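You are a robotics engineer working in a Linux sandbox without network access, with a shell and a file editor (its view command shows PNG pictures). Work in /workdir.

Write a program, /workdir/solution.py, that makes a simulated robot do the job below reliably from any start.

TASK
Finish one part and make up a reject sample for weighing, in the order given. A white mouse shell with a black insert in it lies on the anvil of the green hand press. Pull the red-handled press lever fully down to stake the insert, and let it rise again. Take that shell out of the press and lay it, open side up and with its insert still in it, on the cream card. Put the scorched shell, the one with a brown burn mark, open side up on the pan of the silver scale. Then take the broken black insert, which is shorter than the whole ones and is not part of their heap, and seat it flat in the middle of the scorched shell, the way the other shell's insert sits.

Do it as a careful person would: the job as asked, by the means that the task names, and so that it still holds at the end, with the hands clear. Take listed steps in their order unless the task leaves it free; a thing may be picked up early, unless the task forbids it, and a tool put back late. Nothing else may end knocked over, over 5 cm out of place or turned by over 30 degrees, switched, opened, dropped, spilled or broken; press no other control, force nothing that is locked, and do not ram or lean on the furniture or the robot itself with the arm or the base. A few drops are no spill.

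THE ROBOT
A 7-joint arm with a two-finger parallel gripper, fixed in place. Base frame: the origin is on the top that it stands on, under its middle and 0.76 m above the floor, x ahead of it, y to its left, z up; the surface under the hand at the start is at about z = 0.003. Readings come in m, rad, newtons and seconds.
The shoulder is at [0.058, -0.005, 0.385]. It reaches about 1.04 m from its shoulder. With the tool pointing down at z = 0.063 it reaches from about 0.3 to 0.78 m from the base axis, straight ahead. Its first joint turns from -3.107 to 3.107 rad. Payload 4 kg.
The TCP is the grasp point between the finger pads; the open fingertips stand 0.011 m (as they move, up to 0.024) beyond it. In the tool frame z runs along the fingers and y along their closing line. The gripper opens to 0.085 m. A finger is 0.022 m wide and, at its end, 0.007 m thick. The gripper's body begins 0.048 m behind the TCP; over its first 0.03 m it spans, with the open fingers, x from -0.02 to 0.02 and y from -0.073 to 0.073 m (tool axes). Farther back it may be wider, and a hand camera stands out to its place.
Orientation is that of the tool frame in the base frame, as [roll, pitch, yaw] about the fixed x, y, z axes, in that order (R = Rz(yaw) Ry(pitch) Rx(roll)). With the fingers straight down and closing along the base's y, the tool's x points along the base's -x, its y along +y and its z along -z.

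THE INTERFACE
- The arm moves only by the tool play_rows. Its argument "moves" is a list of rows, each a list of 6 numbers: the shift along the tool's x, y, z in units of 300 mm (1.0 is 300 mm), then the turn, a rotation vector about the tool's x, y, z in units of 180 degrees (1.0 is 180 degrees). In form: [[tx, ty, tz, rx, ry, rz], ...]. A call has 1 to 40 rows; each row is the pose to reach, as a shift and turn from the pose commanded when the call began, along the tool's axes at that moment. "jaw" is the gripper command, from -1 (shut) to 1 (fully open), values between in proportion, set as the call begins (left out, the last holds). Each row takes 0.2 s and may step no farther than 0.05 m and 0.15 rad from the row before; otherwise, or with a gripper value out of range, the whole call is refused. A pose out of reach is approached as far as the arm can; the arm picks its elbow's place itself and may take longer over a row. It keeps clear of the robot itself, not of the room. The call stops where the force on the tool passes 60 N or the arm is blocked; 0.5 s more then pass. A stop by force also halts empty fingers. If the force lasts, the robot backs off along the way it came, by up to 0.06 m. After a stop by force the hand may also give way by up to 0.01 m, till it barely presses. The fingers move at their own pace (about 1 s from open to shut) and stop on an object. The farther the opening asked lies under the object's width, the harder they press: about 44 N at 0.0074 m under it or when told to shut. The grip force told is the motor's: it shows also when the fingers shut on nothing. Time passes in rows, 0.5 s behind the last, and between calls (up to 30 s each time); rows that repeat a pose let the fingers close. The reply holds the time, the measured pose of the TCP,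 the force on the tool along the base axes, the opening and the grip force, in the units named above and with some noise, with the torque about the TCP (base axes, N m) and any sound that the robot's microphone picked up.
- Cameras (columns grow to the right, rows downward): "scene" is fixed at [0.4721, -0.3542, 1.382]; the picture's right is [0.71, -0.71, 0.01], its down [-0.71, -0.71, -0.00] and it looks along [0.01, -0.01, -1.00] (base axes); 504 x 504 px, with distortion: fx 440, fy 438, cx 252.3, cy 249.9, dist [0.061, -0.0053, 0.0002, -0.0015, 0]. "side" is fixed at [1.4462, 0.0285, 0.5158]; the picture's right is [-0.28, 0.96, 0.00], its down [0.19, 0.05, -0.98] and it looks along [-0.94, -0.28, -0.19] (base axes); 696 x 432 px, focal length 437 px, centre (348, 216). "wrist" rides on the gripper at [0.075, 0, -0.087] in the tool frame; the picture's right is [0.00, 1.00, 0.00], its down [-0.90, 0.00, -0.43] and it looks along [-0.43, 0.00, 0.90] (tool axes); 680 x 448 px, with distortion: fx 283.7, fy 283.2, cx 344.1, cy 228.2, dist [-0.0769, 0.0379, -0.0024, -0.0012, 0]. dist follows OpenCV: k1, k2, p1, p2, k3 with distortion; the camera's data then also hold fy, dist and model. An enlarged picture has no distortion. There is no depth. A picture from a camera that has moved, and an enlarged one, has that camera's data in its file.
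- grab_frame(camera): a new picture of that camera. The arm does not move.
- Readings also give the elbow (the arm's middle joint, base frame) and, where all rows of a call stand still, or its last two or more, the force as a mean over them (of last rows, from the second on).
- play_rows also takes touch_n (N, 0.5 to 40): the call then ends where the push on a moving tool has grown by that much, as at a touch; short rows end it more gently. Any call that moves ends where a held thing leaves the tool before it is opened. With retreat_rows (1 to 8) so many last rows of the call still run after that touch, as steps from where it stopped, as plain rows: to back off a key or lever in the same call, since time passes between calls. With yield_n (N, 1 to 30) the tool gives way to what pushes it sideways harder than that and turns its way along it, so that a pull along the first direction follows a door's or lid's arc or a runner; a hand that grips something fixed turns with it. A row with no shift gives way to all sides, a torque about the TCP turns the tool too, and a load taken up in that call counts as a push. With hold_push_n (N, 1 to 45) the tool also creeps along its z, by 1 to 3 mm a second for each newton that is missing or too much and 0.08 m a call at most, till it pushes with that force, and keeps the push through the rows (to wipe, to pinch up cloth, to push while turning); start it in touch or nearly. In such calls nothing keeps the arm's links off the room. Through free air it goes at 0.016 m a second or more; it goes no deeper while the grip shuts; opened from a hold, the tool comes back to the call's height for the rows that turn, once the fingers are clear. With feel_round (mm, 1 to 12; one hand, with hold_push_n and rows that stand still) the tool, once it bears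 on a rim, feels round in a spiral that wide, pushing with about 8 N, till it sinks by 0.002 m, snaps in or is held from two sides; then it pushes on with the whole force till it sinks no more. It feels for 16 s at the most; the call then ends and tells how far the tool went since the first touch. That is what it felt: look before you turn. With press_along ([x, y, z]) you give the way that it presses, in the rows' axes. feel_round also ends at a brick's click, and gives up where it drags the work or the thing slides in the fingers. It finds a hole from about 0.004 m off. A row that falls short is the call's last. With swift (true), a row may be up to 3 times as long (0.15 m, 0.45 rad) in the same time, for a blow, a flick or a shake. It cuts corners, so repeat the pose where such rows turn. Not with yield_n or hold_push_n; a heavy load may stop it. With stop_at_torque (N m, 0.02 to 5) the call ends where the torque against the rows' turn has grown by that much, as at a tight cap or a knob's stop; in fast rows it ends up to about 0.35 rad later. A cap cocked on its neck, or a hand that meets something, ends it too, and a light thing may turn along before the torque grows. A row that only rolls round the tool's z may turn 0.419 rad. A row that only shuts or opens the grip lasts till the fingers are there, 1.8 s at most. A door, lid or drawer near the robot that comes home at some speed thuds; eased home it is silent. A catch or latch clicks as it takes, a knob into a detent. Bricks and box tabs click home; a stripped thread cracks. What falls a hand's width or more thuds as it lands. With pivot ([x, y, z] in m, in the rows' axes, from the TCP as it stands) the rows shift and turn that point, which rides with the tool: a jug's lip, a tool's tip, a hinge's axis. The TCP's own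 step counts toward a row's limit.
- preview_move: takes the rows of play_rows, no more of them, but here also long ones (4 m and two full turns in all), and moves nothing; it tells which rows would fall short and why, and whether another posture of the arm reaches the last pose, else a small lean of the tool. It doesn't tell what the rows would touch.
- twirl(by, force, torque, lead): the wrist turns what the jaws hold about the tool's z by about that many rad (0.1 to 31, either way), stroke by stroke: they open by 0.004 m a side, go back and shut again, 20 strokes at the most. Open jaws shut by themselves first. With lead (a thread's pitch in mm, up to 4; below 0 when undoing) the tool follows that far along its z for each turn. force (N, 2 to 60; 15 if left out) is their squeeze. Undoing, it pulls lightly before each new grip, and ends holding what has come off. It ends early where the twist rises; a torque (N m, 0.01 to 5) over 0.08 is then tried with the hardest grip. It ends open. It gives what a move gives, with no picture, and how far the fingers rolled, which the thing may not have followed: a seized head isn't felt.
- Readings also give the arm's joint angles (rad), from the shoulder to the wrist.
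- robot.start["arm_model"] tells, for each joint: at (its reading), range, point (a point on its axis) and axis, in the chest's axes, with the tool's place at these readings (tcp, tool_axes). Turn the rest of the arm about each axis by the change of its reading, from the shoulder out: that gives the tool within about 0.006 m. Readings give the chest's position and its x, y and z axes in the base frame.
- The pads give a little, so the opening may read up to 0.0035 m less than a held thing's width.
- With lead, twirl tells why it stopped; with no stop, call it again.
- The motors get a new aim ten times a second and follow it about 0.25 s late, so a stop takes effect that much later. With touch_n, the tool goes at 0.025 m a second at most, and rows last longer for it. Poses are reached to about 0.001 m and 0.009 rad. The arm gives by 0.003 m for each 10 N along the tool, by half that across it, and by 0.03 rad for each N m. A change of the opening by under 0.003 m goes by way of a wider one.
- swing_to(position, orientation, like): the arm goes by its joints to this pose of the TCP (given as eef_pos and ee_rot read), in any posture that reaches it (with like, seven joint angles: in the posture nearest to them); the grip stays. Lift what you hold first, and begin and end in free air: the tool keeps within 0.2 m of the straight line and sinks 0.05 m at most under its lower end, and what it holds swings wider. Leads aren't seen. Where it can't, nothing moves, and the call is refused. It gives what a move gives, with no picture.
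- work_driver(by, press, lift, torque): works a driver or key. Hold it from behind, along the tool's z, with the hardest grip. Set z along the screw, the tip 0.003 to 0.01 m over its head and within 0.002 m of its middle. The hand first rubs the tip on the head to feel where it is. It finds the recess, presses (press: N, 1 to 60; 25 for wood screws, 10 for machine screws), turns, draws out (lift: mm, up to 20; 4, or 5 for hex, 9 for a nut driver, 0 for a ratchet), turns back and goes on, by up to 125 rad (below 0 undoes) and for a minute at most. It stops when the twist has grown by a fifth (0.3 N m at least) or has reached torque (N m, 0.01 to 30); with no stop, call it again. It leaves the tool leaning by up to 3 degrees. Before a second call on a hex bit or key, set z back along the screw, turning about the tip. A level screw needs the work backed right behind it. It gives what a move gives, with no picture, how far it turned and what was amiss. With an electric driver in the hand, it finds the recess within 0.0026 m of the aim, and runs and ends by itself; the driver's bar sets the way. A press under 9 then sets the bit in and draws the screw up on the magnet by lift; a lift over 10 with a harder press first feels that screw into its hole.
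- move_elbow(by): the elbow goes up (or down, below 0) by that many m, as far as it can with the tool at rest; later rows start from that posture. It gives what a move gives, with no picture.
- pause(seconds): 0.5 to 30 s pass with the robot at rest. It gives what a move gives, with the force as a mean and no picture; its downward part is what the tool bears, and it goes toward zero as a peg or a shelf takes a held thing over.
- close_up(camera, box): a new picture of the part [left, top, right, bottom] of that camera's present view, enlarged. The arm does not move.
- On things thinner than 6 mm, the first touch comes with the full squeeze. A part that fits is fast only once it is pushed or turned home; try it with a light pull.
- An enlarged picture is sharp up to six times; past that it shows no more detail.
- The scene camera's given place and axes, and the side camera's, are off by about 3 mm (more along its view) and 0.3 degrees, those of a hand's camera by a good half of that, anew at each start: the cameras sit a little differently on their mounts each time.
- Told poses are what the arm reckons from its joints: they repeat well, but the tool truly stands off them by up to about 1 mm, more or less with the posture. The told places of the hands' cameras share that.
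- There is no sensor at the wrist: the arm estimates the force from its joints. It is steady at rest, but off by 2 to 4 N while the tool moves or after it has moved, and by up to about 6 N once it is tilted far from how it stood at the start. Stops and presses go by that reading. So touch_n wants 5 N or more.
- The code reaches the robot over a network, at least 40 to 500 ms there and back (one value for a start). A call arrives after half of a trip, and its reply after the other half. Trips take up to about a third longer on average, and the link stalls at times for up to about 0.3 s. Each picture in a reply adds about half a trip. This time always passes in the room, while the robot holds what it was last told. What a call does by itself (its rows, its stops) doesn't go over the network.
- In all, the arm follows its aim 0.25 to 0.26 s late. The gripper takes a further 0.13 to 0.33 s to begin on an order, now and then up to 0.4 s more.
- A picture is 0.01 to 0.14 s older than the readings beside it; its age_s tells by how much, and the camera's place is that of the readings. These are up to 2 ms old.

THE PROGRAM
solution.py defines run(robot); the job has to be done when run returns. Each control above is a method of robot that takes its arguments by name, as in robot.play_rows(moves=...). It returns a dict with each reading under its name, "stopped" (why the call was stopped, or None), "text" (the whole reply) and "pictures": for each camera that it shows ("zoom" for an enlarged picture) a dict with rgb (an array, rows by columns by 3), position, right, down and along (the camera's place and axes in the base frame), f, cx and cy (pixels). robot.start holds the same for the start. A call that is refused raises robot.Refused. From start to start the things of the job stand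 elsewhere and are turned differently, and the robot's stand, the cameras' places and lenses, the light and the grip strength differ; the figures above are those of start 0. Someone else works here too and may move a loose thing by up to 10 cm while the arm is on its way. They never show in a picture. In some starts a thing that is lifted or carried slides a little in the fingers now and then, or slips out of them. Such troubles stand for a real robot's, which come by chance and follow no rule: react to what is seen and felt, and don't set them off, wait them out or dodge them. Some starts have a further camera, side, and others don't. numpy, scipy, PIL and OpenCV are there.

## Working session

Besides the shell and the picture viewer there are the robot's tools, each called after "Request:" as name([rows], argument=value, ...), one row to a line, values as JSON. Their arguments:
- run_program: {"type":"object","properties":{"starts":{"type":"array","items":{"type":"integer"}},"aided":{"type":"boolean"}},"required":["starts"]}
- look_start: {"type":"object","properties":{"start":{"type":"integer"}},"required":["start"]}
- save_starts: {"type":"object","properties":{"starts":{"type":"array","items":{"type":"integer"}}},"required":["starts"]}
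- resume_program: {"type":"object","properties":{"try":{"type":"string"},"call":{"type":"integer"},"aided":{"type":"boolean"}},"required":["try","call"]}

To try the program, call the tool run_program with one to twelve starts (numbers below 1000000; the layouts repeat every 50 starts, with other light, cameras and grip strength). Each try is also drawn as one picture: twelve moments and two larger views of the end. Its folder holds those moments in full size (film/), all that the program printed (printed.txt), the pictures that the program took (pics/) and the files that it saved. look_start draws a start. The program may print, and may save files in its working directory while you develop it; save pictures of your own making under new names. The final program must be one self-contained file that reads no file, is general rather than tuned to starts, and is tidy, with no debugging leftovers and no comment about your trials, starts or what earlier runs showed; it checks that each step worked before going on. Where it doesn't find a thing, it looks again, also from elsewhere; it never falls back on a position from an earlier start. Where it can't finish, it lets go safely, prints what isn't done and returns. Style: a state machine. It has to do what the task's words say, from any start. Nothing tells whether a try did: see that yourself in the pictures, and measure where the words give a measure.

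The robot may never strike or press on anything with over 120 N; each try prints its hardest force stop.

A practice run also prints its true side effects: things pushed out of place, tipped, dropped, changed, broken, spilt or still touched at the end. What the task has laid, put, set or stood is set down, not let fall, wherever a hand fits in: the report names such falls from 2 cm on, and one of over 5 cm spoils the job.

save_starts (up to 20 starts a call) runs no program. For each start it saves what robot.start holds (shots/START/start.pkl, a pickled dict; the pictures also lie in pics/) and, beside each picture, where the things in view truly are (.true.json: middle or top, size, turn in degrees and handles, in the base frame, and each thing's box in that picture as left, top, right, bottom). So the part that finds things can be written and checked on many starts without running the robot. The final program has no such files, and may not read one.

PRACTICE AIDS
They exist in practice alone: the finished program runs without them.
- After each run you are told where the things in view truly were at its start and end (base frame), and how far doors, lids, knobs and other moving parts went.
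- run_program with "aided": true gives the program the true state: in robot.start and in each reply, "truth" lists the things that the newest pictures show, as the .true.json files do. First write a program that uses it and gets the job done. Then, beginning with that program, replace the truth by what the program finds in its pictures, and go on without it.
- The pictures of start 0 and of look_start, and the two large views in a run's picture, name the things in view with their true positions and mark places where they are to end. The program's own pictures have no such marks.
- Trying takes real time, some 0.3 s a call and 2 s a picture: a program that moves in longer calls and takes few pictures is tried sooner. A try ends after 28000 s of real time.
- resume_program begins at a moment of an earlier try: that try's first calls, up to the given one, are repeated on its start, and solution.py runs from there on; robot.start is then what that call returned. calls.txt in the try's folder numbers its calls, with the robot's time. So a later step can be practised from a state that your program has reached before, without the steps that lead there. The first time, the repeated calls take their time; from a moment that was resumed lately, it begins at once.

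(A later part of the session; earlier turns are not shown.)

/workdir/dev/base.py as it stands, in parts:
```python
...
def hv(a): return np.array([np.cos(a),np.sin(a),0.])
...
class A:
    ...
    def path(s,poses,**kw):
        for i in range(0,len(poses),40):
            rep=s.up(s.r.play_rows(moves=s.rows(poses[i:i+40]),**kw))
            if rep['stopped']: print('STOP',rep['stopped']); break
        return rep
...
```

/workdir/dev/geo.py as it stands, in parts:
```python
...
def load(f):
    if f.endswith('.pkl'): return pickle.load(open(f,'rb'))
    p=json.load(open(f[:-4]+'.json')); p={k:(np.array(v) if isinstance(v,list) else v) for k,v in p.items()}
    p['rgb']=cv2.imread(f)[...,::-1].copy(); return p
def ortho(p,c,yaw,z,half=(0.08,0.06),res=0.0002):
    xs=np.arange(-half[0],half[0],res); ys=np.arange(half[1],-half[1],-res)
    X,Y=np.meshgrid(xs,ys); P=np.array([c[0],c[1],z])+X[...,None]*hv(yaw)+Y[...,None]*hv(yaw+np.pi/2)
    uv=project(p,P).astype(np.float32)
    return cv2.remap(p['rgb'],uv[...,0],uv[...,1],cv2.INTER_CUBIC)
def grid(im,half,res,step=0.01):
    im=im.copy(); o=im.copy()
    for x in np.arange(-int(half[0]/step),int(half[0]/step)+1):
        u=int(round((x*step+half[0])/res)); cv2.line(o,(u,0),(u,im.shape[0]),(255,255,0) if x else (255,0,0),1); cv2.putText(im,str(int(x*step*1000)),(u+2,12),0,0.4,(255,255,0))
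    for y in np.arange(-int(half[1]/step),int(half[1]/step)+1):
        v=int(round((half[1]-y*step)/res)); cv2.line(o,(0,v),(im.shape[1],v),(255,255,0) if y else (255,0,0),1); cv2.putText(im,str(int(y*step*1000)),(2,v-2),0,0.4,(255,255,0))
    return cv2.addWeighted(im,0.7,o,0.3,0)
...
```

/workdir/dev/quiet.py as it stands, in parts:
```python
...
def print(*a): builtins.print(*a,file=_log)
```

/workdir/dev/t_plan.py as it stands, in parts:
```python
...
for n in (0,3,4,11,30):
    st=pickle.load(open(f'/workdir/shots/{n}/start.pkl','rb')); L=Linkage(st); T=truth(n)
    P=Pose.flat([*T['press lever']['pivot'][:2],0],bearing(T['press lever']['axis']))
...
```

```bash
cd /workdir; cat dev/aided2.py; cat dev/quiet.py; cat dev/geo.py; cat dev/lk.py
```

```text
import pickle
PRESS_BALLS=np.vstack([balls([-0.08,0.10,0.03],[-0.08,0.10,0.38],0.04,9),balls([-0.078,0.06,0.23],[-0.078,-0.025,0.23],0.04,4),balls([-0.078,0.06,0.29],[-0.078,-0.025,0.29],0.04,4),[[-0.078,-0.03,0.355,0.045]],balls([-0.04,0,0.275],[0,0,0.275],0.025,2),balls([-0.077,-0.035,0.02],[-0.077,-0.035,0.11],0.06,3)])
LEVER_BALLS=balls([0,0,0.275],[0,-0.062,0.495],0.016,9)
def project(p,X):
    X=np.asarray(X,float); d=X-np.asarray(p['position'])
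    z=d@np.asarray(p['along']); x=d@np.asarray(p['right'])/z; y=d@np.asarray(p['down'])/z
    if p.get('dist') is not None:
        k1,k2,p1,p2,k3=p['dist']; r=x*x+y*y; s=1+k1*r+k2*r*r+k3*r**3
        x,y=x*s+2*p1*x*y+p2*(r+2*x*x), y*s+p1*(r+2*y*y)+2*p2*x*y
    return np.stack([p['cx']+p['f']*x,p['cy']+p.get('fy',p['f'])*y],-1)
def pinch(rim,head,slope,lean=0,roll=1):
    t=Pose.pointing(np.array(rim)/1000,deg(head),deg(slope),roll*np.pi/2).backed(-0.013)
    return Pose(t.p,t.R@turn([0,deg(lean)*roll,0])).backed(tip_reach(0))
PRESS_PINCH=pinch((-50.5,-22.2,24.5),53,65,20)
PINCHES=[pinch((x,y*s,z),h*s,sl,0,r) for (x,y,z,h,sl) in ((-49.5,-23.2,24.5,53,65),(52.5,-23.2,24,132,60),(-8,-37.5,25,84,70)) for s in (1,-1) for r in (1,-1)]
def lever(P,th,back=0,rad=.205):
    f=deg(16.3+th); r=np.array([0,-np.sin(f),np.cos(f)]); a=np.array([1.,0,0])
    return P@Pose(r*rad-a*back+[0,0,.275],np.column_stack([r,np.cross(a,r),a]))
def viewpoint(X,heading,elev,dist):
    t=Pose.pointing(X,heading,deg(elev-25.5))
    return t.shifted(-t.R@(CAMERA_LOOKS*dist+CAMERA_AT))
def a_free(s): return s.a.opening>0.035 and s.a.now['grip_force']<5
class J:
    def __init__(s,robot):
        s.r=robot; s.a=Arm(robot); s.n=0; s.T={}; s.tr=[]; s.upd(robot.start)
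    def upd(s,rep):
        s.tr=rep['truth'] if isinstance(rep['truth'],list) else rep['truth']['things']
        for t in s.tr:
            if t['name'] in ('mouse shell','button insert','plastic crumb') and t['name'] in s.T: continue
            o=s.T.get(t['name']); k='centre' if 'centre' in t else 'top'
            if o is not None and t['name'] not in('press lever','mouse shell seat') and (apart(o[k],t[k])>0.004): (builtins.print if a_free(s) else print)('      moved',t['name'],o[k],o.get('yaw'),'->',t[k],t.get('yaw'),t.get('tilt'),'t',s.a.now['time_s'])
            s.T[t['name']]=t
    def pic(s,tag,cam,*zooms):
        rep=s.r.grab_frame(camera=cam); s.upd(rep); p=rep['pictures'][cam]; out=[p]
        for X,size in zooms:
            c=project(p,X); d=(np.asarray(X)-p['position'])@p['along']; h=size/2*p['f']/d; H,W=p['rgb'].shape[:2]
            box=[int(max(0,c[0]-h)),int(max(0,c[1]-h)),int(min(W,c[0]+h)),int(min(H,c[1]+h))]
            if box[2]-box[0]>10 and box[3]-box[1]>10: out.append(s.r.close_up(camera=cam,box=box)['pictures']['zoom'])
        pickle.dump(dict(pics=out,truth=s.tr,tool=(s.a.pose.p,s.a.pose.R),opening=s.a.opening),open('%02d_%s.pkl'%(s.n,tag),'wb')); s.n+=1
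    def show(s,tag):
        l=s.a.now; print('%-10s t %.0f'%(tag,l['time_s']),'err',((s.a.pose.p-s.a.aim.p)*1000).round(1),'F',l['force'],'op',l['opening'],l['grip_force'],'q',np.round(l['joint angles'],2),[x for x in l['text'].split('\n') if 'heard' in x or 'left' in x] or '',l['stopped'] or '')
    def thing(s,name,near=None):
        ts=[t for t in s.tr if t['name']==name] or [s.T[name]]
        t=ts[0] if near is None else min(ts,key=lambda t:np.linalg.norm(np.array(t['centre'])-near))
        print('      truth',name,t.get('centre',t.get('top')),t['yaw'],t.get('tilt'),t.get('foot_top_z'))
        return Pose.flat(t['top'] if 'top' in t else [*t['centre'][:2],t['foot_top_z'][0]],deg(t['yaw']))
    def over(s,X,dist):
        b=bearing(X); s.a.prepare([(abs(k),[viewpoint(X,b+k,90,dist)]) for k in (0,0.5,-0.5,1,-1)])
    def carry(s,choices,src,dst):
        a=s.a; _,poses,g=a.prepare(choices,with_hand=src!='press'); s.show('swung')
        a.go(poses[1],opening=0.018); s.pic('pregrasp_'+src,'wrist')
        a.move(poses[2],step=0.01,touch_n=6); s.show('at')
        a.grip(0); s.show('shut')
        name='mouse shell' if src=='press' else 'scorched mouse shell'
        s.pic('held_'+src,'wrist'); s.thing(name,poses[2].p)
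        for k,p in enumerate(poses[3:-2]):
            stop=a.move(p,step=0.02); s.show('carry'); stop and builtins.print(src,k,stop[:60],a.pose.p); s.pic('carry_'+src,'wrist'); t=s.thing(name,p.p); h=(a.pose@g.inverse()); print('      want ',h.p.round(3),np.degrees(h.yaw).round())
        s.pic('carry_scene','scene')
        a.move(poses[-2].raised(-0.008),step=0.002,touch_n=5); s.show('down')
        a.move(a.aim.raised(0.001),rest=3,opening=0.012)
        a.move(a.aim.backed(0.06),step=0.015); s.show('clear')
        a.move(a.aim.raised(0.04),opening=0.085)
def run(robot):
    s=J(robot); a=s.a; T=s.T; L=a.linkage
    P=Pose.flat([*T['press lever']['pivot'][:2],0],bearing(T['press lever']['axis']))
    def obstacles(B): L.obstacles=np.column_stack([P(B[:,:3]),B[:,3]])
    obstacles(np.vstack([PRESS_BALLS,LEVER_BALLS]))
    part=s.thing('mouse shell',P.p); card=s.thing('batch card'); pan=s.thing('bench scale pan'); rej=s.thing('scorched mouse shell'); ins=s.thing('broken button insert')
    s.pic('survey','scene',(P([-0.04,0.02,0.4]),0.33),((card.p+pan.p)/2,0.5),(rej.p,0.25),(ins.p,0.25))
    a.prepare([(0,[lever(P,0,.12)]+[lever(P,t) for t in range(0,111,10)])],with_hand=False); s.show('swung')
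    s.pic('handle','wrist')
    a.go(lever(P,0),touch_n=10); a.grip(0.036)
    a.go(*[lever(P,t) for t in range(4,97,4)]); s.show('pulled')
    a.move(*[lever(P,t) for t in range(98,121,2)],touch_n=25); s.show('bottom'); s.pic('down','scene'); print('lever',T['press lever']['now'])
    a.move(a.aim,rest=10,hold_push_n=35,press_along=[0,1,0]); s.show('push'); s.pic('down','scene'); print('lever',T['press lever']['now'],a.now.get('mean force'))
    e=P.inverse()(a.pose.p)-[0,0,.275]; th=np.degrees(np.arctan2(-e[1],e[2]))-16.3; print('angle',th)
    a.go(*[lever(P,t) for t in np.linspace(th,0,28)]); a.grip(0.085); a.go(lever(P,0,.12)); s.show('back'); s.pic('handle_after','wrist'); print('lever',T['press lever']['now'])
    s.over(card.p,0.26); s.pic('card','wrist',(card.p,0.2)); card=s.thing('batch card').raised(0.001)
    a.prepare([(abs(k),[viewpoint(part.p,part.yaw+k,50,0.28)]) for k in (0,0.15,-0.15)]); s.show('swung')
    s.pic('anvil','wrist',(part.p+UP*0.012,0.14)); part=s.thing('mouse shell',part.p)
    g=PRESS_PINCH; at=part@g; out=at.shifted(UP*0.003-level(part.yaw)*0.14); ch=[]
    for k in (0,0.12,0.25):
        to=Pose.flat(card.p,part.yaw+wrap(2*(card.yaw-part.yaw))/2+k)@g
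        ch.append((k*5,[at.backed(0.14),at.backed(0.04),at,at.raised(0.003),out,to.raised(0.05),to.raised(0.012),to,to.backed(0.06)],g))
    s.carry(ch,'press','card')
    s.over(card.p,0.24); s.pic('laid','wrist',(card.p+UP*0.01,0.16)); s.thing('mouse shell',card.p); s.thing('batch card'); s.thing('button insert',card.p) if 'button insert' in T else 0
    s.over(pan.p,0.28); s.pic('pan','wrist',(pan.p,0.26)); pan=s.thing('bench scale pan'); rej=s.thing('scorched mouse shell')
    s.over(rej.p,0.22); s.pic('reject','wrist',(rej.p+UP*0.012,0.16)); rej=s.thing('scorched mouse shell'); ch=[]
    for g in PINCHES:
        at=rej@g
        for k in (-0.8,-0.4,0,0.4,0.8):
            to=Pose.flat(pan.p,rej.yaw+k)@g
            ch.append((abs(k)*0.3+0.3*abs(wrap(bearing(to.R[:,2])-bearing(to.p))),[at.backed(0.12),at.backed(0.04),at,at.raised(0.032),to.raised(0.011),to.raised(0.008),to,to.backed(0.06)],g))
    s.carry(ch,'table','pan')
    s.over(pan.p,0.22); s.pic('onpan','wrist',(pan.p+UP*0.01,0.16),(pan.p,0.06)); rej=s.thing('scorched mouse shell'); ins=s.thing('broken button insert')
    for attempt in range(3):
        s.over(ins.p,0.2); s.pic('insert','wrist',(ins.p,0.07)); ins=s.thing('broken button insert')
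        at=Pose.pointing(ins([0.0063,0,tip_reach(0.038)]),ins.yaw,np.pi/2); seat=Pose.pointing(rej([0,0,0.0237]),rej.yaw,np.pi/2); ch=[]
        gate=pan([0,0.12,0])*[1,1,0]; edge=pan([0,0.085,0])*[1,1,0]
        for w in (0,2*np.pi,-2*np.pi):
            d=wrap(rej.yaw-ins.yaw)+w
            if abs(d)<5.9: ch.append((abs(d)*0.2,[at.raised(0.07).shifted(-level(ins.yaw)*0.075),at,at.raised(0.01)]+[Pose.pointing((at.p+(gate-at.p)*u)*[1,1,0]+UP*(at.p[2]+0.01),ins.yaw+d*u,np.pi/2) for u in (0.25,0.5,0.75,1)]+[Pose(gate+UP*(seat.p[2]+0.034),seat.R),seat.raised(0.034),seat]))
        _,poses=a.prepare(ch); s.show('swung'); s.pic('insabove','wrist',(ins.p,0.06))
        a.go(at.raised(0.05),opening=0.038);s.pic('preinsert','wrist',(ins.p,0.06)); s.thing('broken button insert')
        a.go(at.raised(0.008)); a.move(at.raised(-0.005),step=0.002,touch_n=5); s.show('touch'); print(a.pose.p)
        a.move(Pose([*at.p[:2],a.pose.p[2]+0.0007],at.R)); s.pic('straddle','wrist',(ins.p,0.06)); a.grip(0.021); s.show('shut'); z0=a.pose.p[2]; print(z0)
        a.move(poses[2]); s.show('lift'); s.pic('inhand','wrist',(a.pose([0,0,0.022]),0.06)); s.thing('broken button insert'); print(a.pose.p)
        stop=a.move(*poses[3:-1],step=0.015); s.show('carried')
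        if not stop: break
        s.pic('lost','wrist'); ins=s.thing('broken button insert'); builtins.print('lost at',a.pose.p.round(3),'from',at.p.round(3),'->',ins.p,s.T['broken button insert']['tilt'])
        a.move(a.aim.raised(0.06),opening=0.085)
    seat=Pose.pointing(rej([0,0,z0]),rej.yaw,np.pi/2)
    a.move(seat.raised(0.034).shifted(-level(rej.yaw)*0.07)); s.pic('pinsabove','wrist',(rej([0,0.011,0.005]),0.03),(rej.p+UP*0.01,0.15),(a.pose([0,0,0.022]),0.06)); s.thing('scorched mouse shell')
    a.move(seat.raised(0.034).shifted(-level(rej.yaw)*0.016)); s.pic('pins','wrist',(rej([0,0.011,0.005]),0.03),(a.pose([0,0,0.022]),0.06)); i2=s.thing('broken button insert'); rej=s.thing('scorched mouse shell'); print(a.pose.p)
    for dx,dy in ((0,0),(1,0),(-1,0),(0,1),(0,-1),(1,1),(-1,-1),(1,-1),(-1,1)):
        t=Pose.pointing(rej([dx*0.0009,dy*0.0009,z0]),rej.yaw,np.pi/2)
        for k in range(4):
            a.move(t.raised(0.014),t.raised(0.0092),step=0.0016,trust=0); e=a.pose.p-t.raised(0.0092).p; print('   servo',(e*1000).round(1))
            if np.hypot(*e[:2])<0.00025: break
            a.aim=a.aim.shifted(e*[1,1,0.5])
        a.move(t,step=0.0016,touch_n=5); h=a.pose.p[2]-t.p[2]; print('probe',dx,dy,(rej.inverse()(a.pose.p)*1000).round(1),round(h*1000,1))
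        if h<0.0059: break
    s.pic('seating','wrist',(a.pose([0,0,0.022]),0.06))
    a.grip(a.opening+0.005); s.pic('released','wrist',(a.pose([0,0,0.022]),0.06)); s.thing('broken button insert')
    a.move(a.aim.raised(0.04),step=0.01); a.move(seat.raised(0.04).shifted(-level(rej.yaw)*0.07),opening=0.085); s.pic('seatedabove','wrist',(rej.p,0.06))
    s.over(pan.p,0.2); s.pic('seated','wrist',(pan.p+UP*0.01,0.16),(pan.p,0.07)); s.thing('broken button insert'); s.thing('scorched mouse shell')
    builtins.print('probes',(dx,dy),'tilt',s.T['broken button insert']['tilt'])
    a.move(a.aim.raised(0.1))

import builtins
_log=open('log.txt','w',buffering=1)
def print(*a): builtins.print(*a,file=_log)
from base import *
import json
def load(f):
    if f.endswith('.pkl'): return pickle.load(open(f,'rb'))
    p=json.load(open(f[:-4]+'.json')); p={k:(np.array(v) if isinstance(v,list) else v) for k,v in p.items()}
    p['rgb']=cv2.imread(f)[...,::-1].copy(); return p
def ortho(p,c,yaw,z,half=(0.08,0.06),res=0.0002):
    xs=np.arange(-half[0],half[0],res); ys=np.arange(half[1],-half[1],-res)
    X,Y=np.meshgrid(xs,ys); P=np.array([c[0],c[1],z])+X[...,None]*hv(yaw)+Y[...,None]*hv(yaw+np.pi/2)
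    uv=project(p,P).astype(np.float32)
    return cv2.remap(p['rgb'],uv[...,0],uv[...,1],cv2.INTER_CUBIC)
def grid(im,half,res,step=0.01):
    im=im.copy(); o=im.copy()
    for x in np.arange(-int(half[0]/step),int(half[0]/step)+1):
        u=int(round((x*step+half[0])/res)); cv2.line(o,(u,0),(u,im.shape[0]),(255,255,0) if x else (255,0,0),1); cv2.putText(im,str(int(x*step*1000)),(u+2,12),0,0.4,(255,255,0))
    for y in np.arange(-int(half[1]/step),int(half[1]/step)+1):
        v=int(round((half[1]-y*step)/res)); cv2.line(o,(0,v),(im.shape[1],v),(255,255,0) if y else (255,0,0),1); cv2.putText(im,str(int(y*step*1000)),(2,v-2),0,0.4,(255,255,0))
    return cv2.addWeighted(im,0.7,o,0.3,0)
def ray(p,uv):
    x=(uv[0]-p['cx'])/p['f']; y=(uv[1]-p['cy'])/p.get('fy',p['f'])
    if p.get('dist') is not None:
        x,y=cv2.undistortPoints(np.array([[[x,y]]],float),np.eye(3),np.array(p['dist'],float))[0,0]
    return unit(x*p['right']+y*p['down']+p['along'])
def tri(obs):
    A=np.zeros((3,3)); b=np.zeros(3)
    for p,uv in obs:
        d=ray(p,uv); M=np.eye(3)-np.outer(d,d); A+=M; b+=M@p['position']
    X=np.linalg.solve(A,b)
    return X,[float(np.round(np.linalg.norm(project(p,X)-uv),1)) for p,uv in obs]
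import pickle,sys,glob,cv2,numpy as np
# lk.py out cols width  file:idx ...
out,cols,w=sys.argv[1],int(sys.argv[2]),int(sys.argv[3]); ims=[]
for a in sys.argv[4:]:
    f,i=(a.split(':')+['-1'])[:2]
    for g in sorted(glob.glob(f)):
        d=pickle.load(open(g,'rb')); im=(d['pics'][int(i)] if 'pics' in d else d)['rgb'][...,::-1]
        h=int(round(im.shape[0]*w/im.shape[1])); im=cv2.resize(im,(w,h),interpolation=cv2.INTER_AREA if w<im.shape[1] else cv2.INTER_CUBIC)
        cv2.putText(im,'/'.join(g.split('/')[-2:])[:-4],(4,14),0,0.45,(0,255,255),1); ims.append(im)
rows=[]
for i in range(0,len(ims),cols):
    r=ims[i:i+cols]; h=max(x.shape[0] for x in r)
    r=[cv2.copyMakeBorder(x,0,h-x.shape[0],0,0,0) for x in r]+[np.zeros((h,w,3),np.uint8)]*(cols-len(r))
    rows.append(np.hstack(r))
cv2.imwrite(out,np.vstack(rows))
```

```bash
cd /workdir; cat dev/base.py | head -60; ls shots/0 shots/0/pics; cat shots/0/pics/*scene.true.json | head -c 5000; ls runs/016_start5
```

```text
import numpy as np, cv2, pickle
from scipy.spatial.transform import Rotation as Rot

def unit(v):
    v=np.asarray(v,float); return v/np.linalg.norm(v)
def hv(a): return np.array([np.cos(a),np.sin(a),0.])
def toolR(yaw,pitch,roll=0.):
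    """z points along heading yaw, pitch below the horizon; x (camera side) is up/forward for roll=0."""
    z=np.cos(pitch)*hv(yaw)+np.array([0,0,-np.sin(pitch)])
    x=np.sin(pitch)*hv(yaw)+np.array([0,0,np.cos(pitch)])
    return np.column_stack([x,np.cross(z,x),z])@Rot.from_rotvec([0,0,roll]).as_matrix()
def project(p,X):
    X=np.asarray(X,float); d=X-np.asarray(p['position'])
    z=d@np.asarray(p['along']); x=d@np.asarray(p['right'])/z; y=d@np.asarray(p['down'])/z
    if p.get('dist') is not None:
        k1,k2,p1,p2,k3=p['dist']; r=x*x+y*y; s=1+k1*r+k2*r*r+k3*r**3
        x,y=x*s+2*p1*x*y+p2*(r+2*x*x), y*s+p1*(r+2*y*y)+2*p2*x*y
    return np.stack([p['cx']+p['f']*x,p['cy']+p.get('fy',p['f'])*y],-1)
class A:
    def __init__(s,robot):
        s.r=robot; s.last=robot.start; s.pics=dict(robot.start.get('pictures',{})); s.truth={}; s.up(robot.start); s.n=0
    def up(s,rep):
        if 'eef_pos' in rep: s.last=rep
        s.pics.update(rep.get('pictures') or {})
        tr=rep.get('truth')
        if tr:
            if isinstance(tr,dict): tr=tr.get('things',tr)
            for t in tr: s.truth[t['name']]=t
        return rep
    @property
    def p(s): return np.array(s.last['eef_pos'])
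    @property
    def R(s): return Rot.from_euler('xyz',s.last['ee_rot']).as_matrix()
    def rows(s,poses):
        p0,R0=s.p,s.R
        return [[*map(float,R0.T@(p-p0)/0.3),*map(float,Rot.from_matrix(R0.T@R).as_rotvec()/np.pi)] for p,R in poses]
    def go(s,p,R=None,step=0.04,turn=0.12,hold=0,**kw):
        p=np.asarray(p,float); R=s.R if R is None else R
        p0,R0=s.p,s.R; w=Rot.from_matrix(R0.T@R).as_rotvec()
        n=int(max(1,np.ceil(np.linalg.norm(p-p0)/step),np.ceil(np.linalg.norm(w)/turn)))
        poses=[(p0+(p-p0)*k/n,R0@Rot.from_rotvec(w*k/n).as_matrix()) for k in range(1,n+1)]+[(p,R)]*hold
        return s.path(poses,**kw)
    def path(s,poses,**kw):
        for i in range(0,len(poses),40):
            rep=s.up(s.r.play_rows(moves=s.rows(poses[i:i+40]),**kw))
            if rep['stopped']: print('STOP',rep['stopped']); break
        return rep
    def show(s,tag=''):
        l=s.last; print(tag,'t',l['time_s'],'p',l['eef_pos'],'rot',l['ee_rot'],'F',l['force'],'T',l['ft_torque'],'op',l['opening'],l['grip_force'],'q',l['joint angles'])
    def zoom(s,cam,X,size,name):
        p=s.up(s.r.grab_frame(camera=cam))['pictures'][cam]
        c=project(p,X); d=(np.asarray(X)-p['position'])@p['along']; h=size/2*p['f']/d
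        H,W=p['rgb'].shape[:2]
        box=[int(max(0,c[0]-h)),int(max(0,c[1]-h)),int(min(W,c[0]+h)),int(min(H,c[1]+h))]
        rep=s.r.close_up(camera=cam,box=box); z=rep['pictures']['zoom']
        print(name,box,z['rgb'].shape,{k:v for k,v in z.items() if k!='rgb'})
        cv2.imwrite(name+'.png',z['rgb'][...,::-1]); pickle.dump(z,open(name+'.pkl','wb'))
        return z
shots/0:
pics
start.pkl

shots/0/pics:
000_scene.json
000_scene.png
000_scene.true.json
000_side.json
000_side.png
000_side.true.json
000_wrist.json
000_wrist.png
000_wrist.true.json
{"time_s": 0.0, "things": [{"name": "press lever", "centre": [0.606, -0.625, 0.364], "handles": [[0.591, -0.653, 0.472]], "moves": "turns", "axis": [0.86, -0.51, 0.0], "pivot": [0.621, -0.604, 0.275], "now": -0.0, "shut_open": [0.0, 110.0], "box": [347, 271, 401, 324]}, {"name": "mouse shell", "centre": [0.537, -0.595, 0.129], "size": [0.128, 0.08, 0.028], "yaw": -49.0, "tilt": 0, "foot_top_z": [0.115, 0.143], "box": [300, 281, 336, 308]}, {"name": "batch card", "centre": [0.354, -0.452, 0.003], "size": [0.127, 0.076, 0.0], "yaw": -45.0, "tilt": 0, "foot_top_z": [0.003, 0.004], "box": [221, 286, 262, 311]}, {"name": "scorched mouse shell", "centre": [0.609, -0.157, 0.014], "size": [0.128, 0.08, 0.028], "yaw": -81.0, "tilt": 0, "foot_top_z": [0.0, 0.028], "box": [213, 157, 252, 191]}, {"name": "bench scale pan", "top": [0.494, -0.298, 0.021], "size": [0.146, 0.14], "yaw": -45.0}, {"name": "broken button insert", "centre": [0.554, 0.066, 0.002], "size": [0.042, 0.028, 0.004], "yaw": -88.0, "tilt": 0, "foot_top_z": [0.0, 0.004], "box": [163, 131, 177, 143]}, {"name": "mouse shell seat", "top": [0.609, -0.157, 0.002], "size": [0.062, 0.033], "yaw": -81.0}]}00_survey.pkl
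01_handle.pkl
02_down.pkl
03_down.pkl
04_handle_after.pkl
05_card.pkl
06_anvil.pkl
07_pregrasp_press.pkl
08_held_press.pkl
09_carry_press.pkl
10_carry_press.pkl
11_carry_press.pkl
12_carry_press.pkl
13_carry_scene.pkl
14_laid.pkl
15_pan.pkl
16_reject.pkl
17_pregrasp_table.pkl
18_held_table.pkl
19_carry_table.pkl
20_carry_table.pkl
21_carry_table.pkl
22_carry_scene.pkl
23_onpan.pkl
24_insert.pkl
25_insabove.pkl
26_preinsert.pkl
27_straddle.pkl
28_inhand.pkl
29_pinsabove.pkl
30_pins.pkl
31_seating.pkl
32_released.pkl
33_seatedabove.pkl
34_seated.pkl
calls.txt
film
film.png
log.txt
pics
printed.txt
solution.py
```

```bash
cd /workdir; cat > dev/scenes.py <<'E'
import pickle,sys,cv2,numpy as np
ns=[int(x) for x in sys.argv[2:]]; ims=[]
for n in ns:
    s=pickle.load(open(f'shots/{n}/start.pkl','rb')); im=s['pictures']['scene']['rgb'][...,::-1].copy()
    print(n,im.shape,round(s['pictures']['scene']['f']),list(s['pictures']))
    im=cv2.resize(im,(500,500)); cv2.putText(im,str(n),(4,18),0,0.7,(0,255,255),2); ims.append(im)
rows=[np.hstack(ims[i:i+4]) for i in range(0,len(ims),4)]
cv2.imwrite(sys.argv[1],np.vstack(rows))
E
python dev/scenes.py /tmp/s.png 0 1 2 3 4 5 6 7 8 9 10 11
```

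```text
0 (504, 504, 3) 440 ['scene', 'wrist', 'side']
1 (504, 504, 3) 486 ['scene', 'wrist', 'side']
2 (504, 504, 3) 422 ['scene', 'wrist', 'side']
3 (504, 504, 3) 423 ['scene', 'wrist', 'side']
4 (504, 504, 3) 415 ['scene', 'wrist', 'side']
5 (504, 504, 3) 435 ['scene', 'wrist', 'side']
6 (504, 504, 3) 370 ['scene', 'wrist', 'side']
7 (504, 504, 3) 485 ['scene', 'wrist', 'side']
8 (504, 504, 3) 464 ['scene', 'wrist', 'side']
9 (504, 504, 3) 421 ['scene', 'wrist', 'side']
10 (504, 504, 3) 474 ['scene', 'wrist', 'side']
11 (504, 504, 3) 494 ['scene', 'wrist', 'side']
```

View /tmp/s.png

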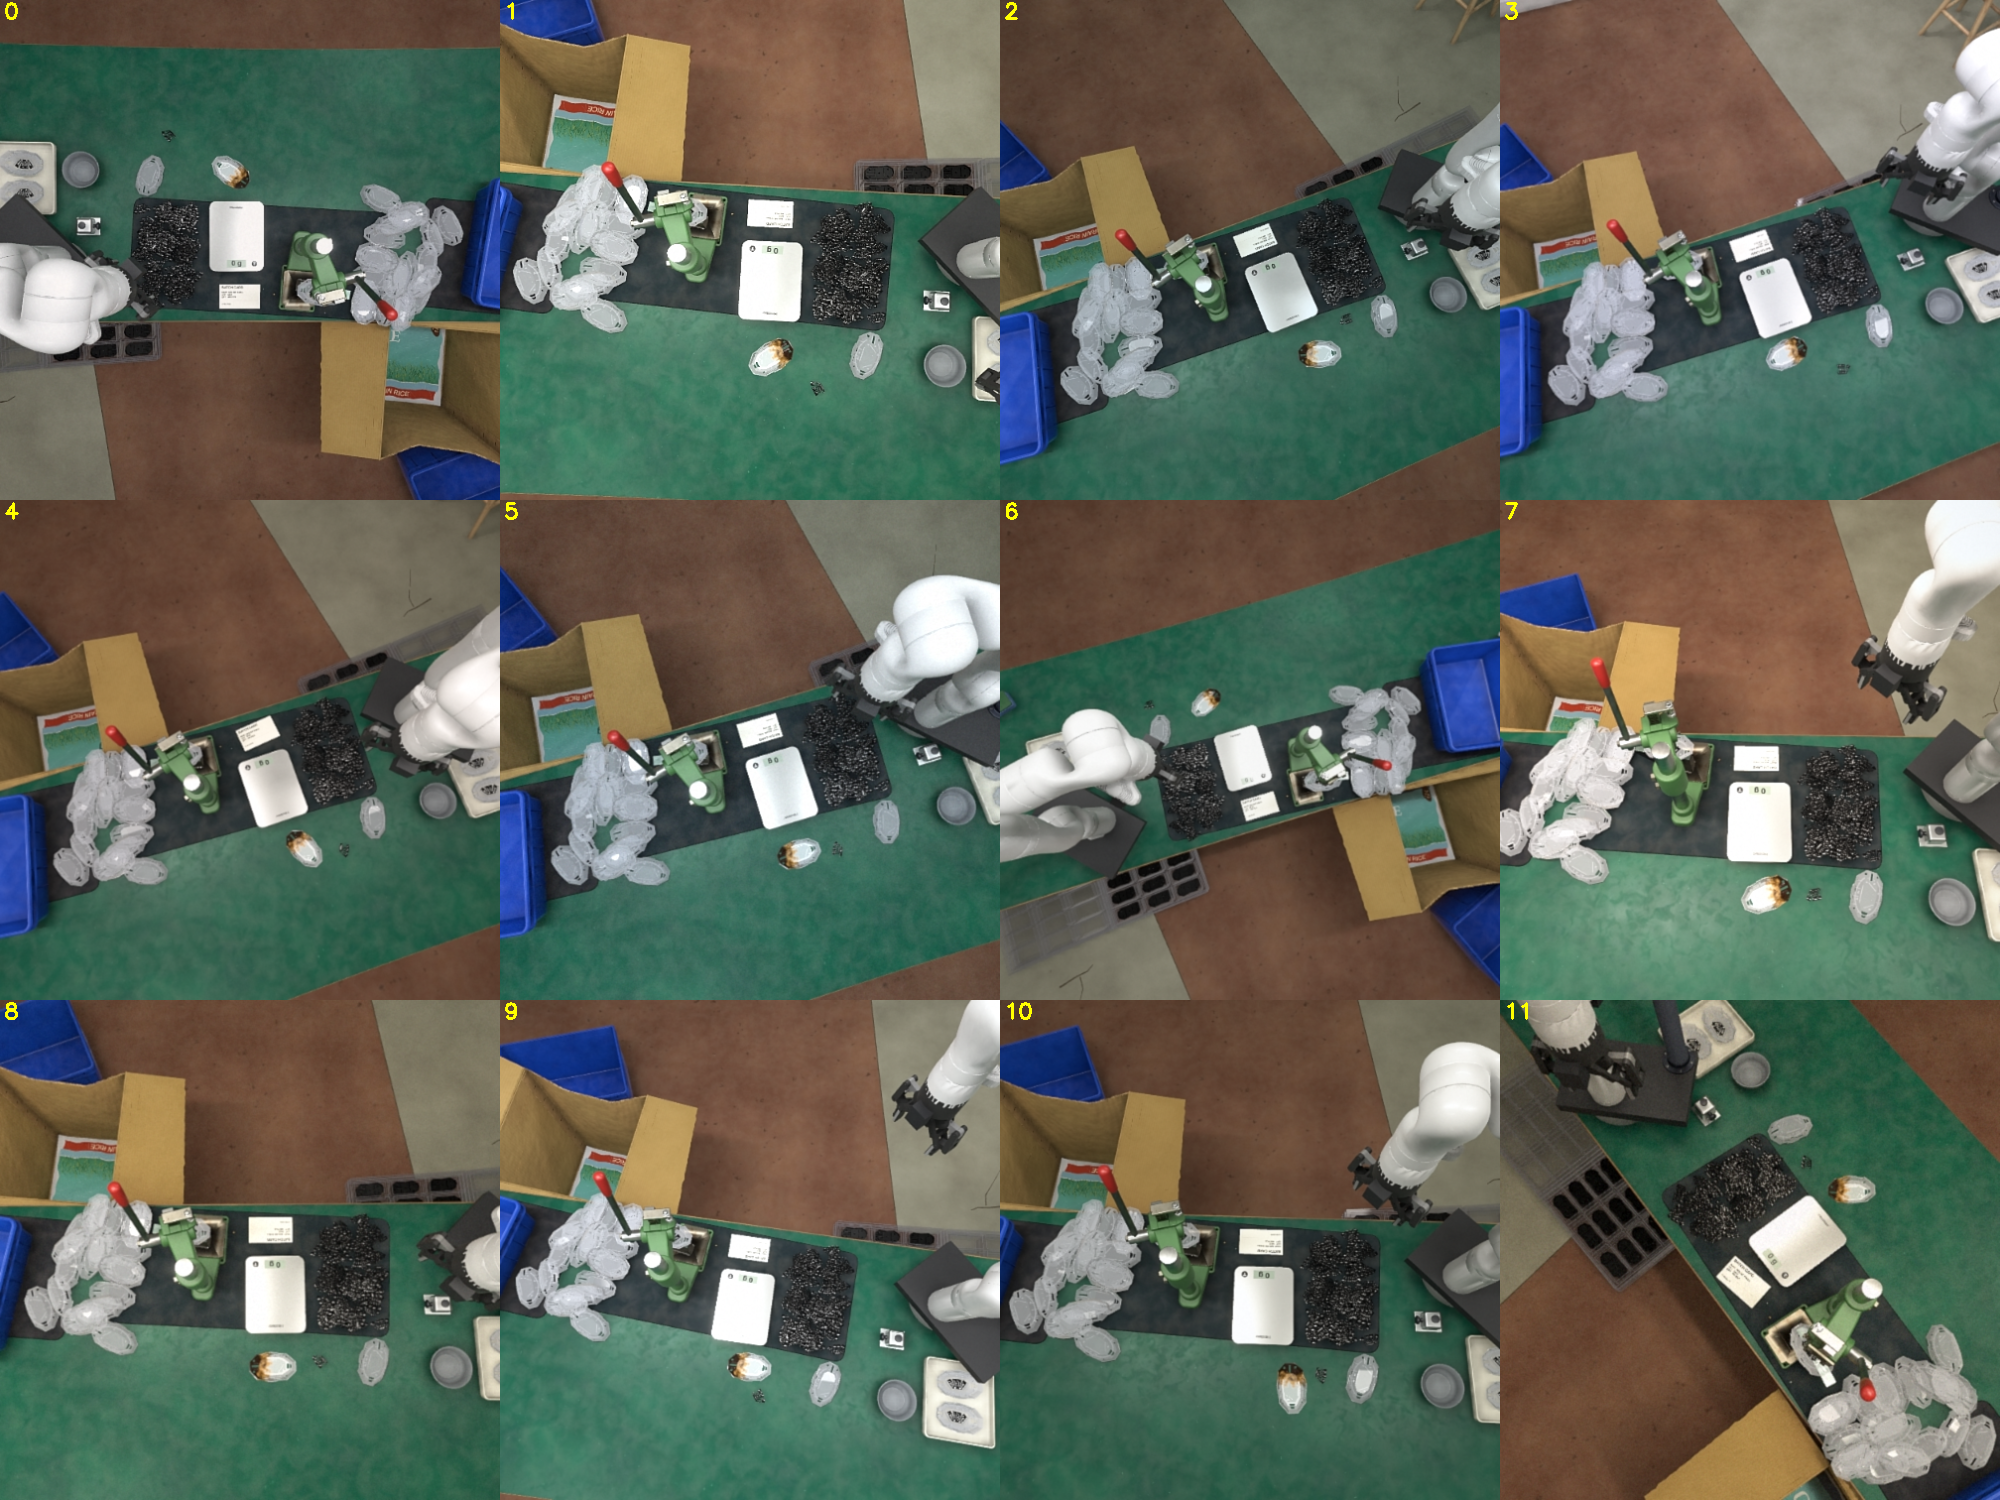

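```bash
cd /workdir; python dev/lk.py /tmp/a.png 4 500 'runs/016_start5/00_survey.pkl:1' 'runs/016_start5/00_survey.pkl:2' 'runs/016_start5/00_survey.pkl:3' 'runs/016_start5/00_survey.pkl:4' 'runs/016_start5/01_handle.pkl:0' 'runs/016_start5/05_card.pkl:0' 'runs/016_start5/06_anvil.pkl:0' 'runs/016_start5/06_anvil.pkl:1' 'runs/016_start5/14_laid.pkl:1' 'runs/016_start5/15_pan.pkl:1' 'runs/016_start5/16_reject.pkl:1' 'runs/016_start5/23_onpan.pkl:1' 'runs/016_start5/24_insert.pkl:1' 'runs/016_start5/27_straddle.pkl:1' 'runs/016_start5/28_inhand.pkl:1' 'runs/016_start5/29_pinsabove.pkl:1'
```

```text
(no output)
```

View /tmp/a.png

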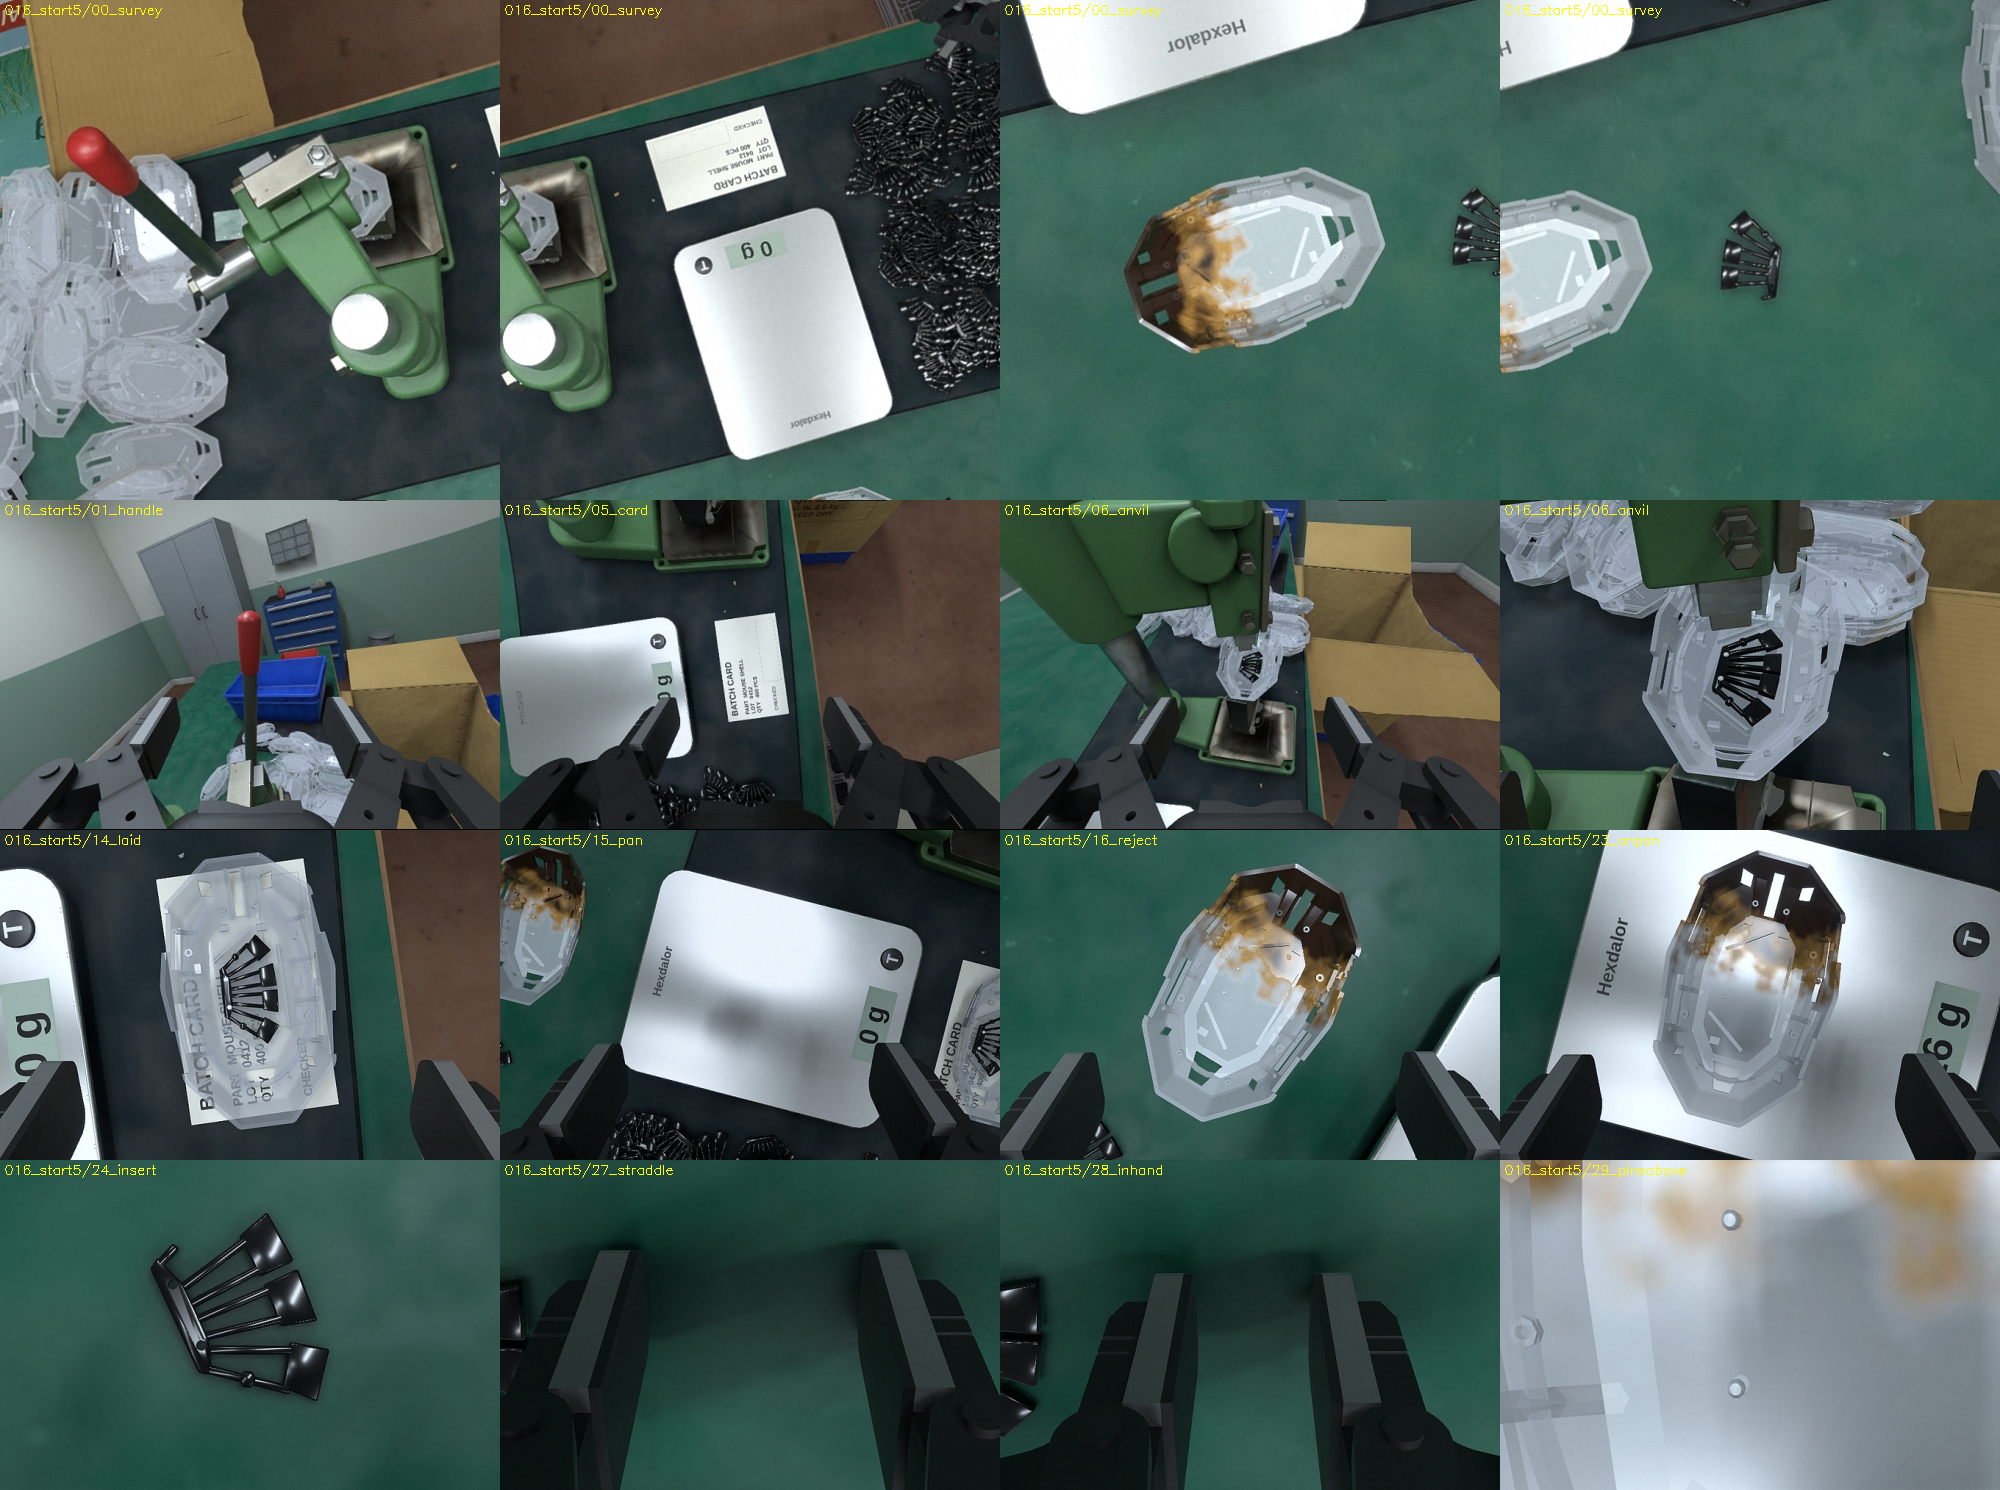

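```bash
cd /workdir; cat > dev/m1.py <<'E'
import sys; sys.path.insert(0,'dev')
from geo import *
import glob,json
d=load('runs/016_start5/15_pan.pkl')
for p in d['pics']: print({k:(v.shape if k=='rgb' else v) for k,v in p.items()})
d=load('runs/016_start5/00_survey.pkl')
for p in d['pics'][:2]: print({k:(v.shape if k=='rgb' else v) for k,v in p.items()})
ims=[]
for r in ('016_start5','016_start9'):
    d=load(glob.glob(f'runs/{r}/*_pan.pkl')[0]); t=[t for t in d['truth'] if t['name']=='bench scale pan'][0]
    ims.append(grid(ortho(d['pics'][1],t['top'],np.radians(t['yaw']),0.021,(0.1,0.13),0.0003),(0.1,0.13),0.0003))
cv2.imwrite('/tmp/a.png',np.hstack(ims)[...,::-1])
for n in range(0,40,3):
    T={t['name']:t for t in json.load(open(f'shots/{n}/pics/000_scene.true.json'))['things']}
    L=T['press lever']; a=np.array(L['axis']); yaw=np.arctan2(a[1],a[0])
    s=T.get('mouse shell')
    if s:
        e=np.array(s['centre'])-L['pivot']; print(n,np.round(np.degrees(yaw)),L['pivot'],round(e@hv(yaw),4),round(e@hv(yaw+np.pi/2),4),round(s['yaw']-np.degrees(yaw),1),s['foot_top_z'],T['bench scale pan']['top'],T['bench scale pan']['yaw'])
E
python dev/m1.py
```

```text
{'position': array([ 0.4591, -0.2636,  0.3018]), 'right': array([-0.5012, -0.8653,  0.0021]), 'down': array([-8.653e-01,  5.012e-01, -6.000e-04]), 'along': array([-6.0e-04, -2.1e-03, -1.0e+00]), 'f': 283.7, 'cx': 344.1, 'cy': 228.2, 'fy': 283.2, 'dist': array([-0.0769,  0.0379, -0.0024, -0.0012,  0.    ]), 'model': 'radial', 'age_s': 0.018, 'rgb': (448, 680, 3)}
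{'position': array([ 0.4591, -0.2638,  0.3019]), 'right': array([-0.501 , -0.8654,  0.0021]), 'down': array([-0.8654,  0.501 , -0.0009]), 'along': array([-3.0e-04, -2.4e-03, -1.0e+00]), 'f': 471.8, 'cx': 341.3, 'cy': 221.9, 'age_s': 0.042, 'rgb': (449, 680, 3)}
{'position': array([ 0.5612, -0.3218,  1.3246]), 'right': array([-0.4686,  0.8834,  0.    ]), 'down': array([ 0.8731,  0.4631, -0.1526]), 'along': array([-0.1348, -0.0715, -0.9883]), 'f': 434.8, 'cx': 252.3, 'cy': 249.9, 'fy': 432.8, 'dist': array([ 0.061 , -0.0053,  0.0002, -0.0015,  0.    ]), 'model': 'radial', 'age_s': 0.023, 'rgb': (504, 504, 3)}
{'position': array([ 0.5612, -0.3218,  1.3246]), 'right': array([-0.4686,  0.8834,  0.    ]), 'down': array([ 0.8731,  0.4631, -0.1526]), 'along': array([-0.1348, -0.0715, -0.9883]), 'f': 1420.1, 'cx': 534.1, 'cy': 186.4, 'age_s': 0.047, 'rgb': (504, 504, 3)}
0 -31.0 [0.621, -0.604, 0.275] -0.0768 -0.0351 -18.3 [0.115, 0.143] [0.494, -0.298, 0.021] -45.0
3 -31.0 [0.656, -0.64, 0.275] -0.0774 -0.0342 -18.3 [0.115, 0.143] [0.529, -0.334, 0.021] -45.0
6 -31.0 [0.621, -0.604, 0.275] -0.0768 -0.0351 -18.3 [0.115, 0.143] [0.494, -0.298, 0.021] -45.0
9 -31.0 [0.656, -0.64, 0.275] -0.0774 -0.0342 -18.3 [0.115, 0.143] [0.529, -0.334, 0.021] -45.0
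12 -31.0 [0.656, -0.64, 0.275] -0.0774 -0.0342 -18.3 [0.115, 0.143] [0.529, -0.334, 0.021] -45.0
15 -31.0 [0.656, -0.64, 0.275] -0.0774 -0.0342 -18.3 [0.115, 0.143] [0.529, -0.334, 0.021] -45.0
18 -31.0 [0.621, -0.604, 0.275] -0.0768 -0.0351 -18.3 [0.115, 0.143] [0.494, -0.298, 0.021] -45.0
21 -31.0 [0.585, -0.569, 0.275] -0.0774 -0.0342 -18.3 [0.115, 0.143] [0.458, -0.263, 0.021] -45.0
24 -31.0 [0.585, -0.569, 0.275] -0.0774 -0.0342 -18.3 [0.115, 0.143] [0.458, -0.263, 0.021] -45.0
27 -31.0 [0.585, -0.569, 0.275] -0.0774 -0.0342 -18.3 [0.115, 0.143] [0.458, -0.263, 0.021] -45.0
30 -31.0 [0.585, -0.569, 0.275] -0.0774 -0.0342 -18.3 [0.115, 0.143] [0.458, -0.263, 0.021] -45.0
33 -31.0 [0.621, -0.604, 0.275] -0.0768 -0.0351 -18.3 [0.115, 0.143] [0.494, -0.298, 0.021] -45.0
36 -31.0 [0.656, -0.64, 0.275] -0.0774 -0.0342 -18.3 [0.115, 0.143] [0.529, -0.334, 0.021] -45.0
39 -31.0 [0.621, -0.604, 0.275] -0.0768 -0.0351 -18.3 [0.115, 0.143] [0.494, -0.298, 0.021] -45.0
```

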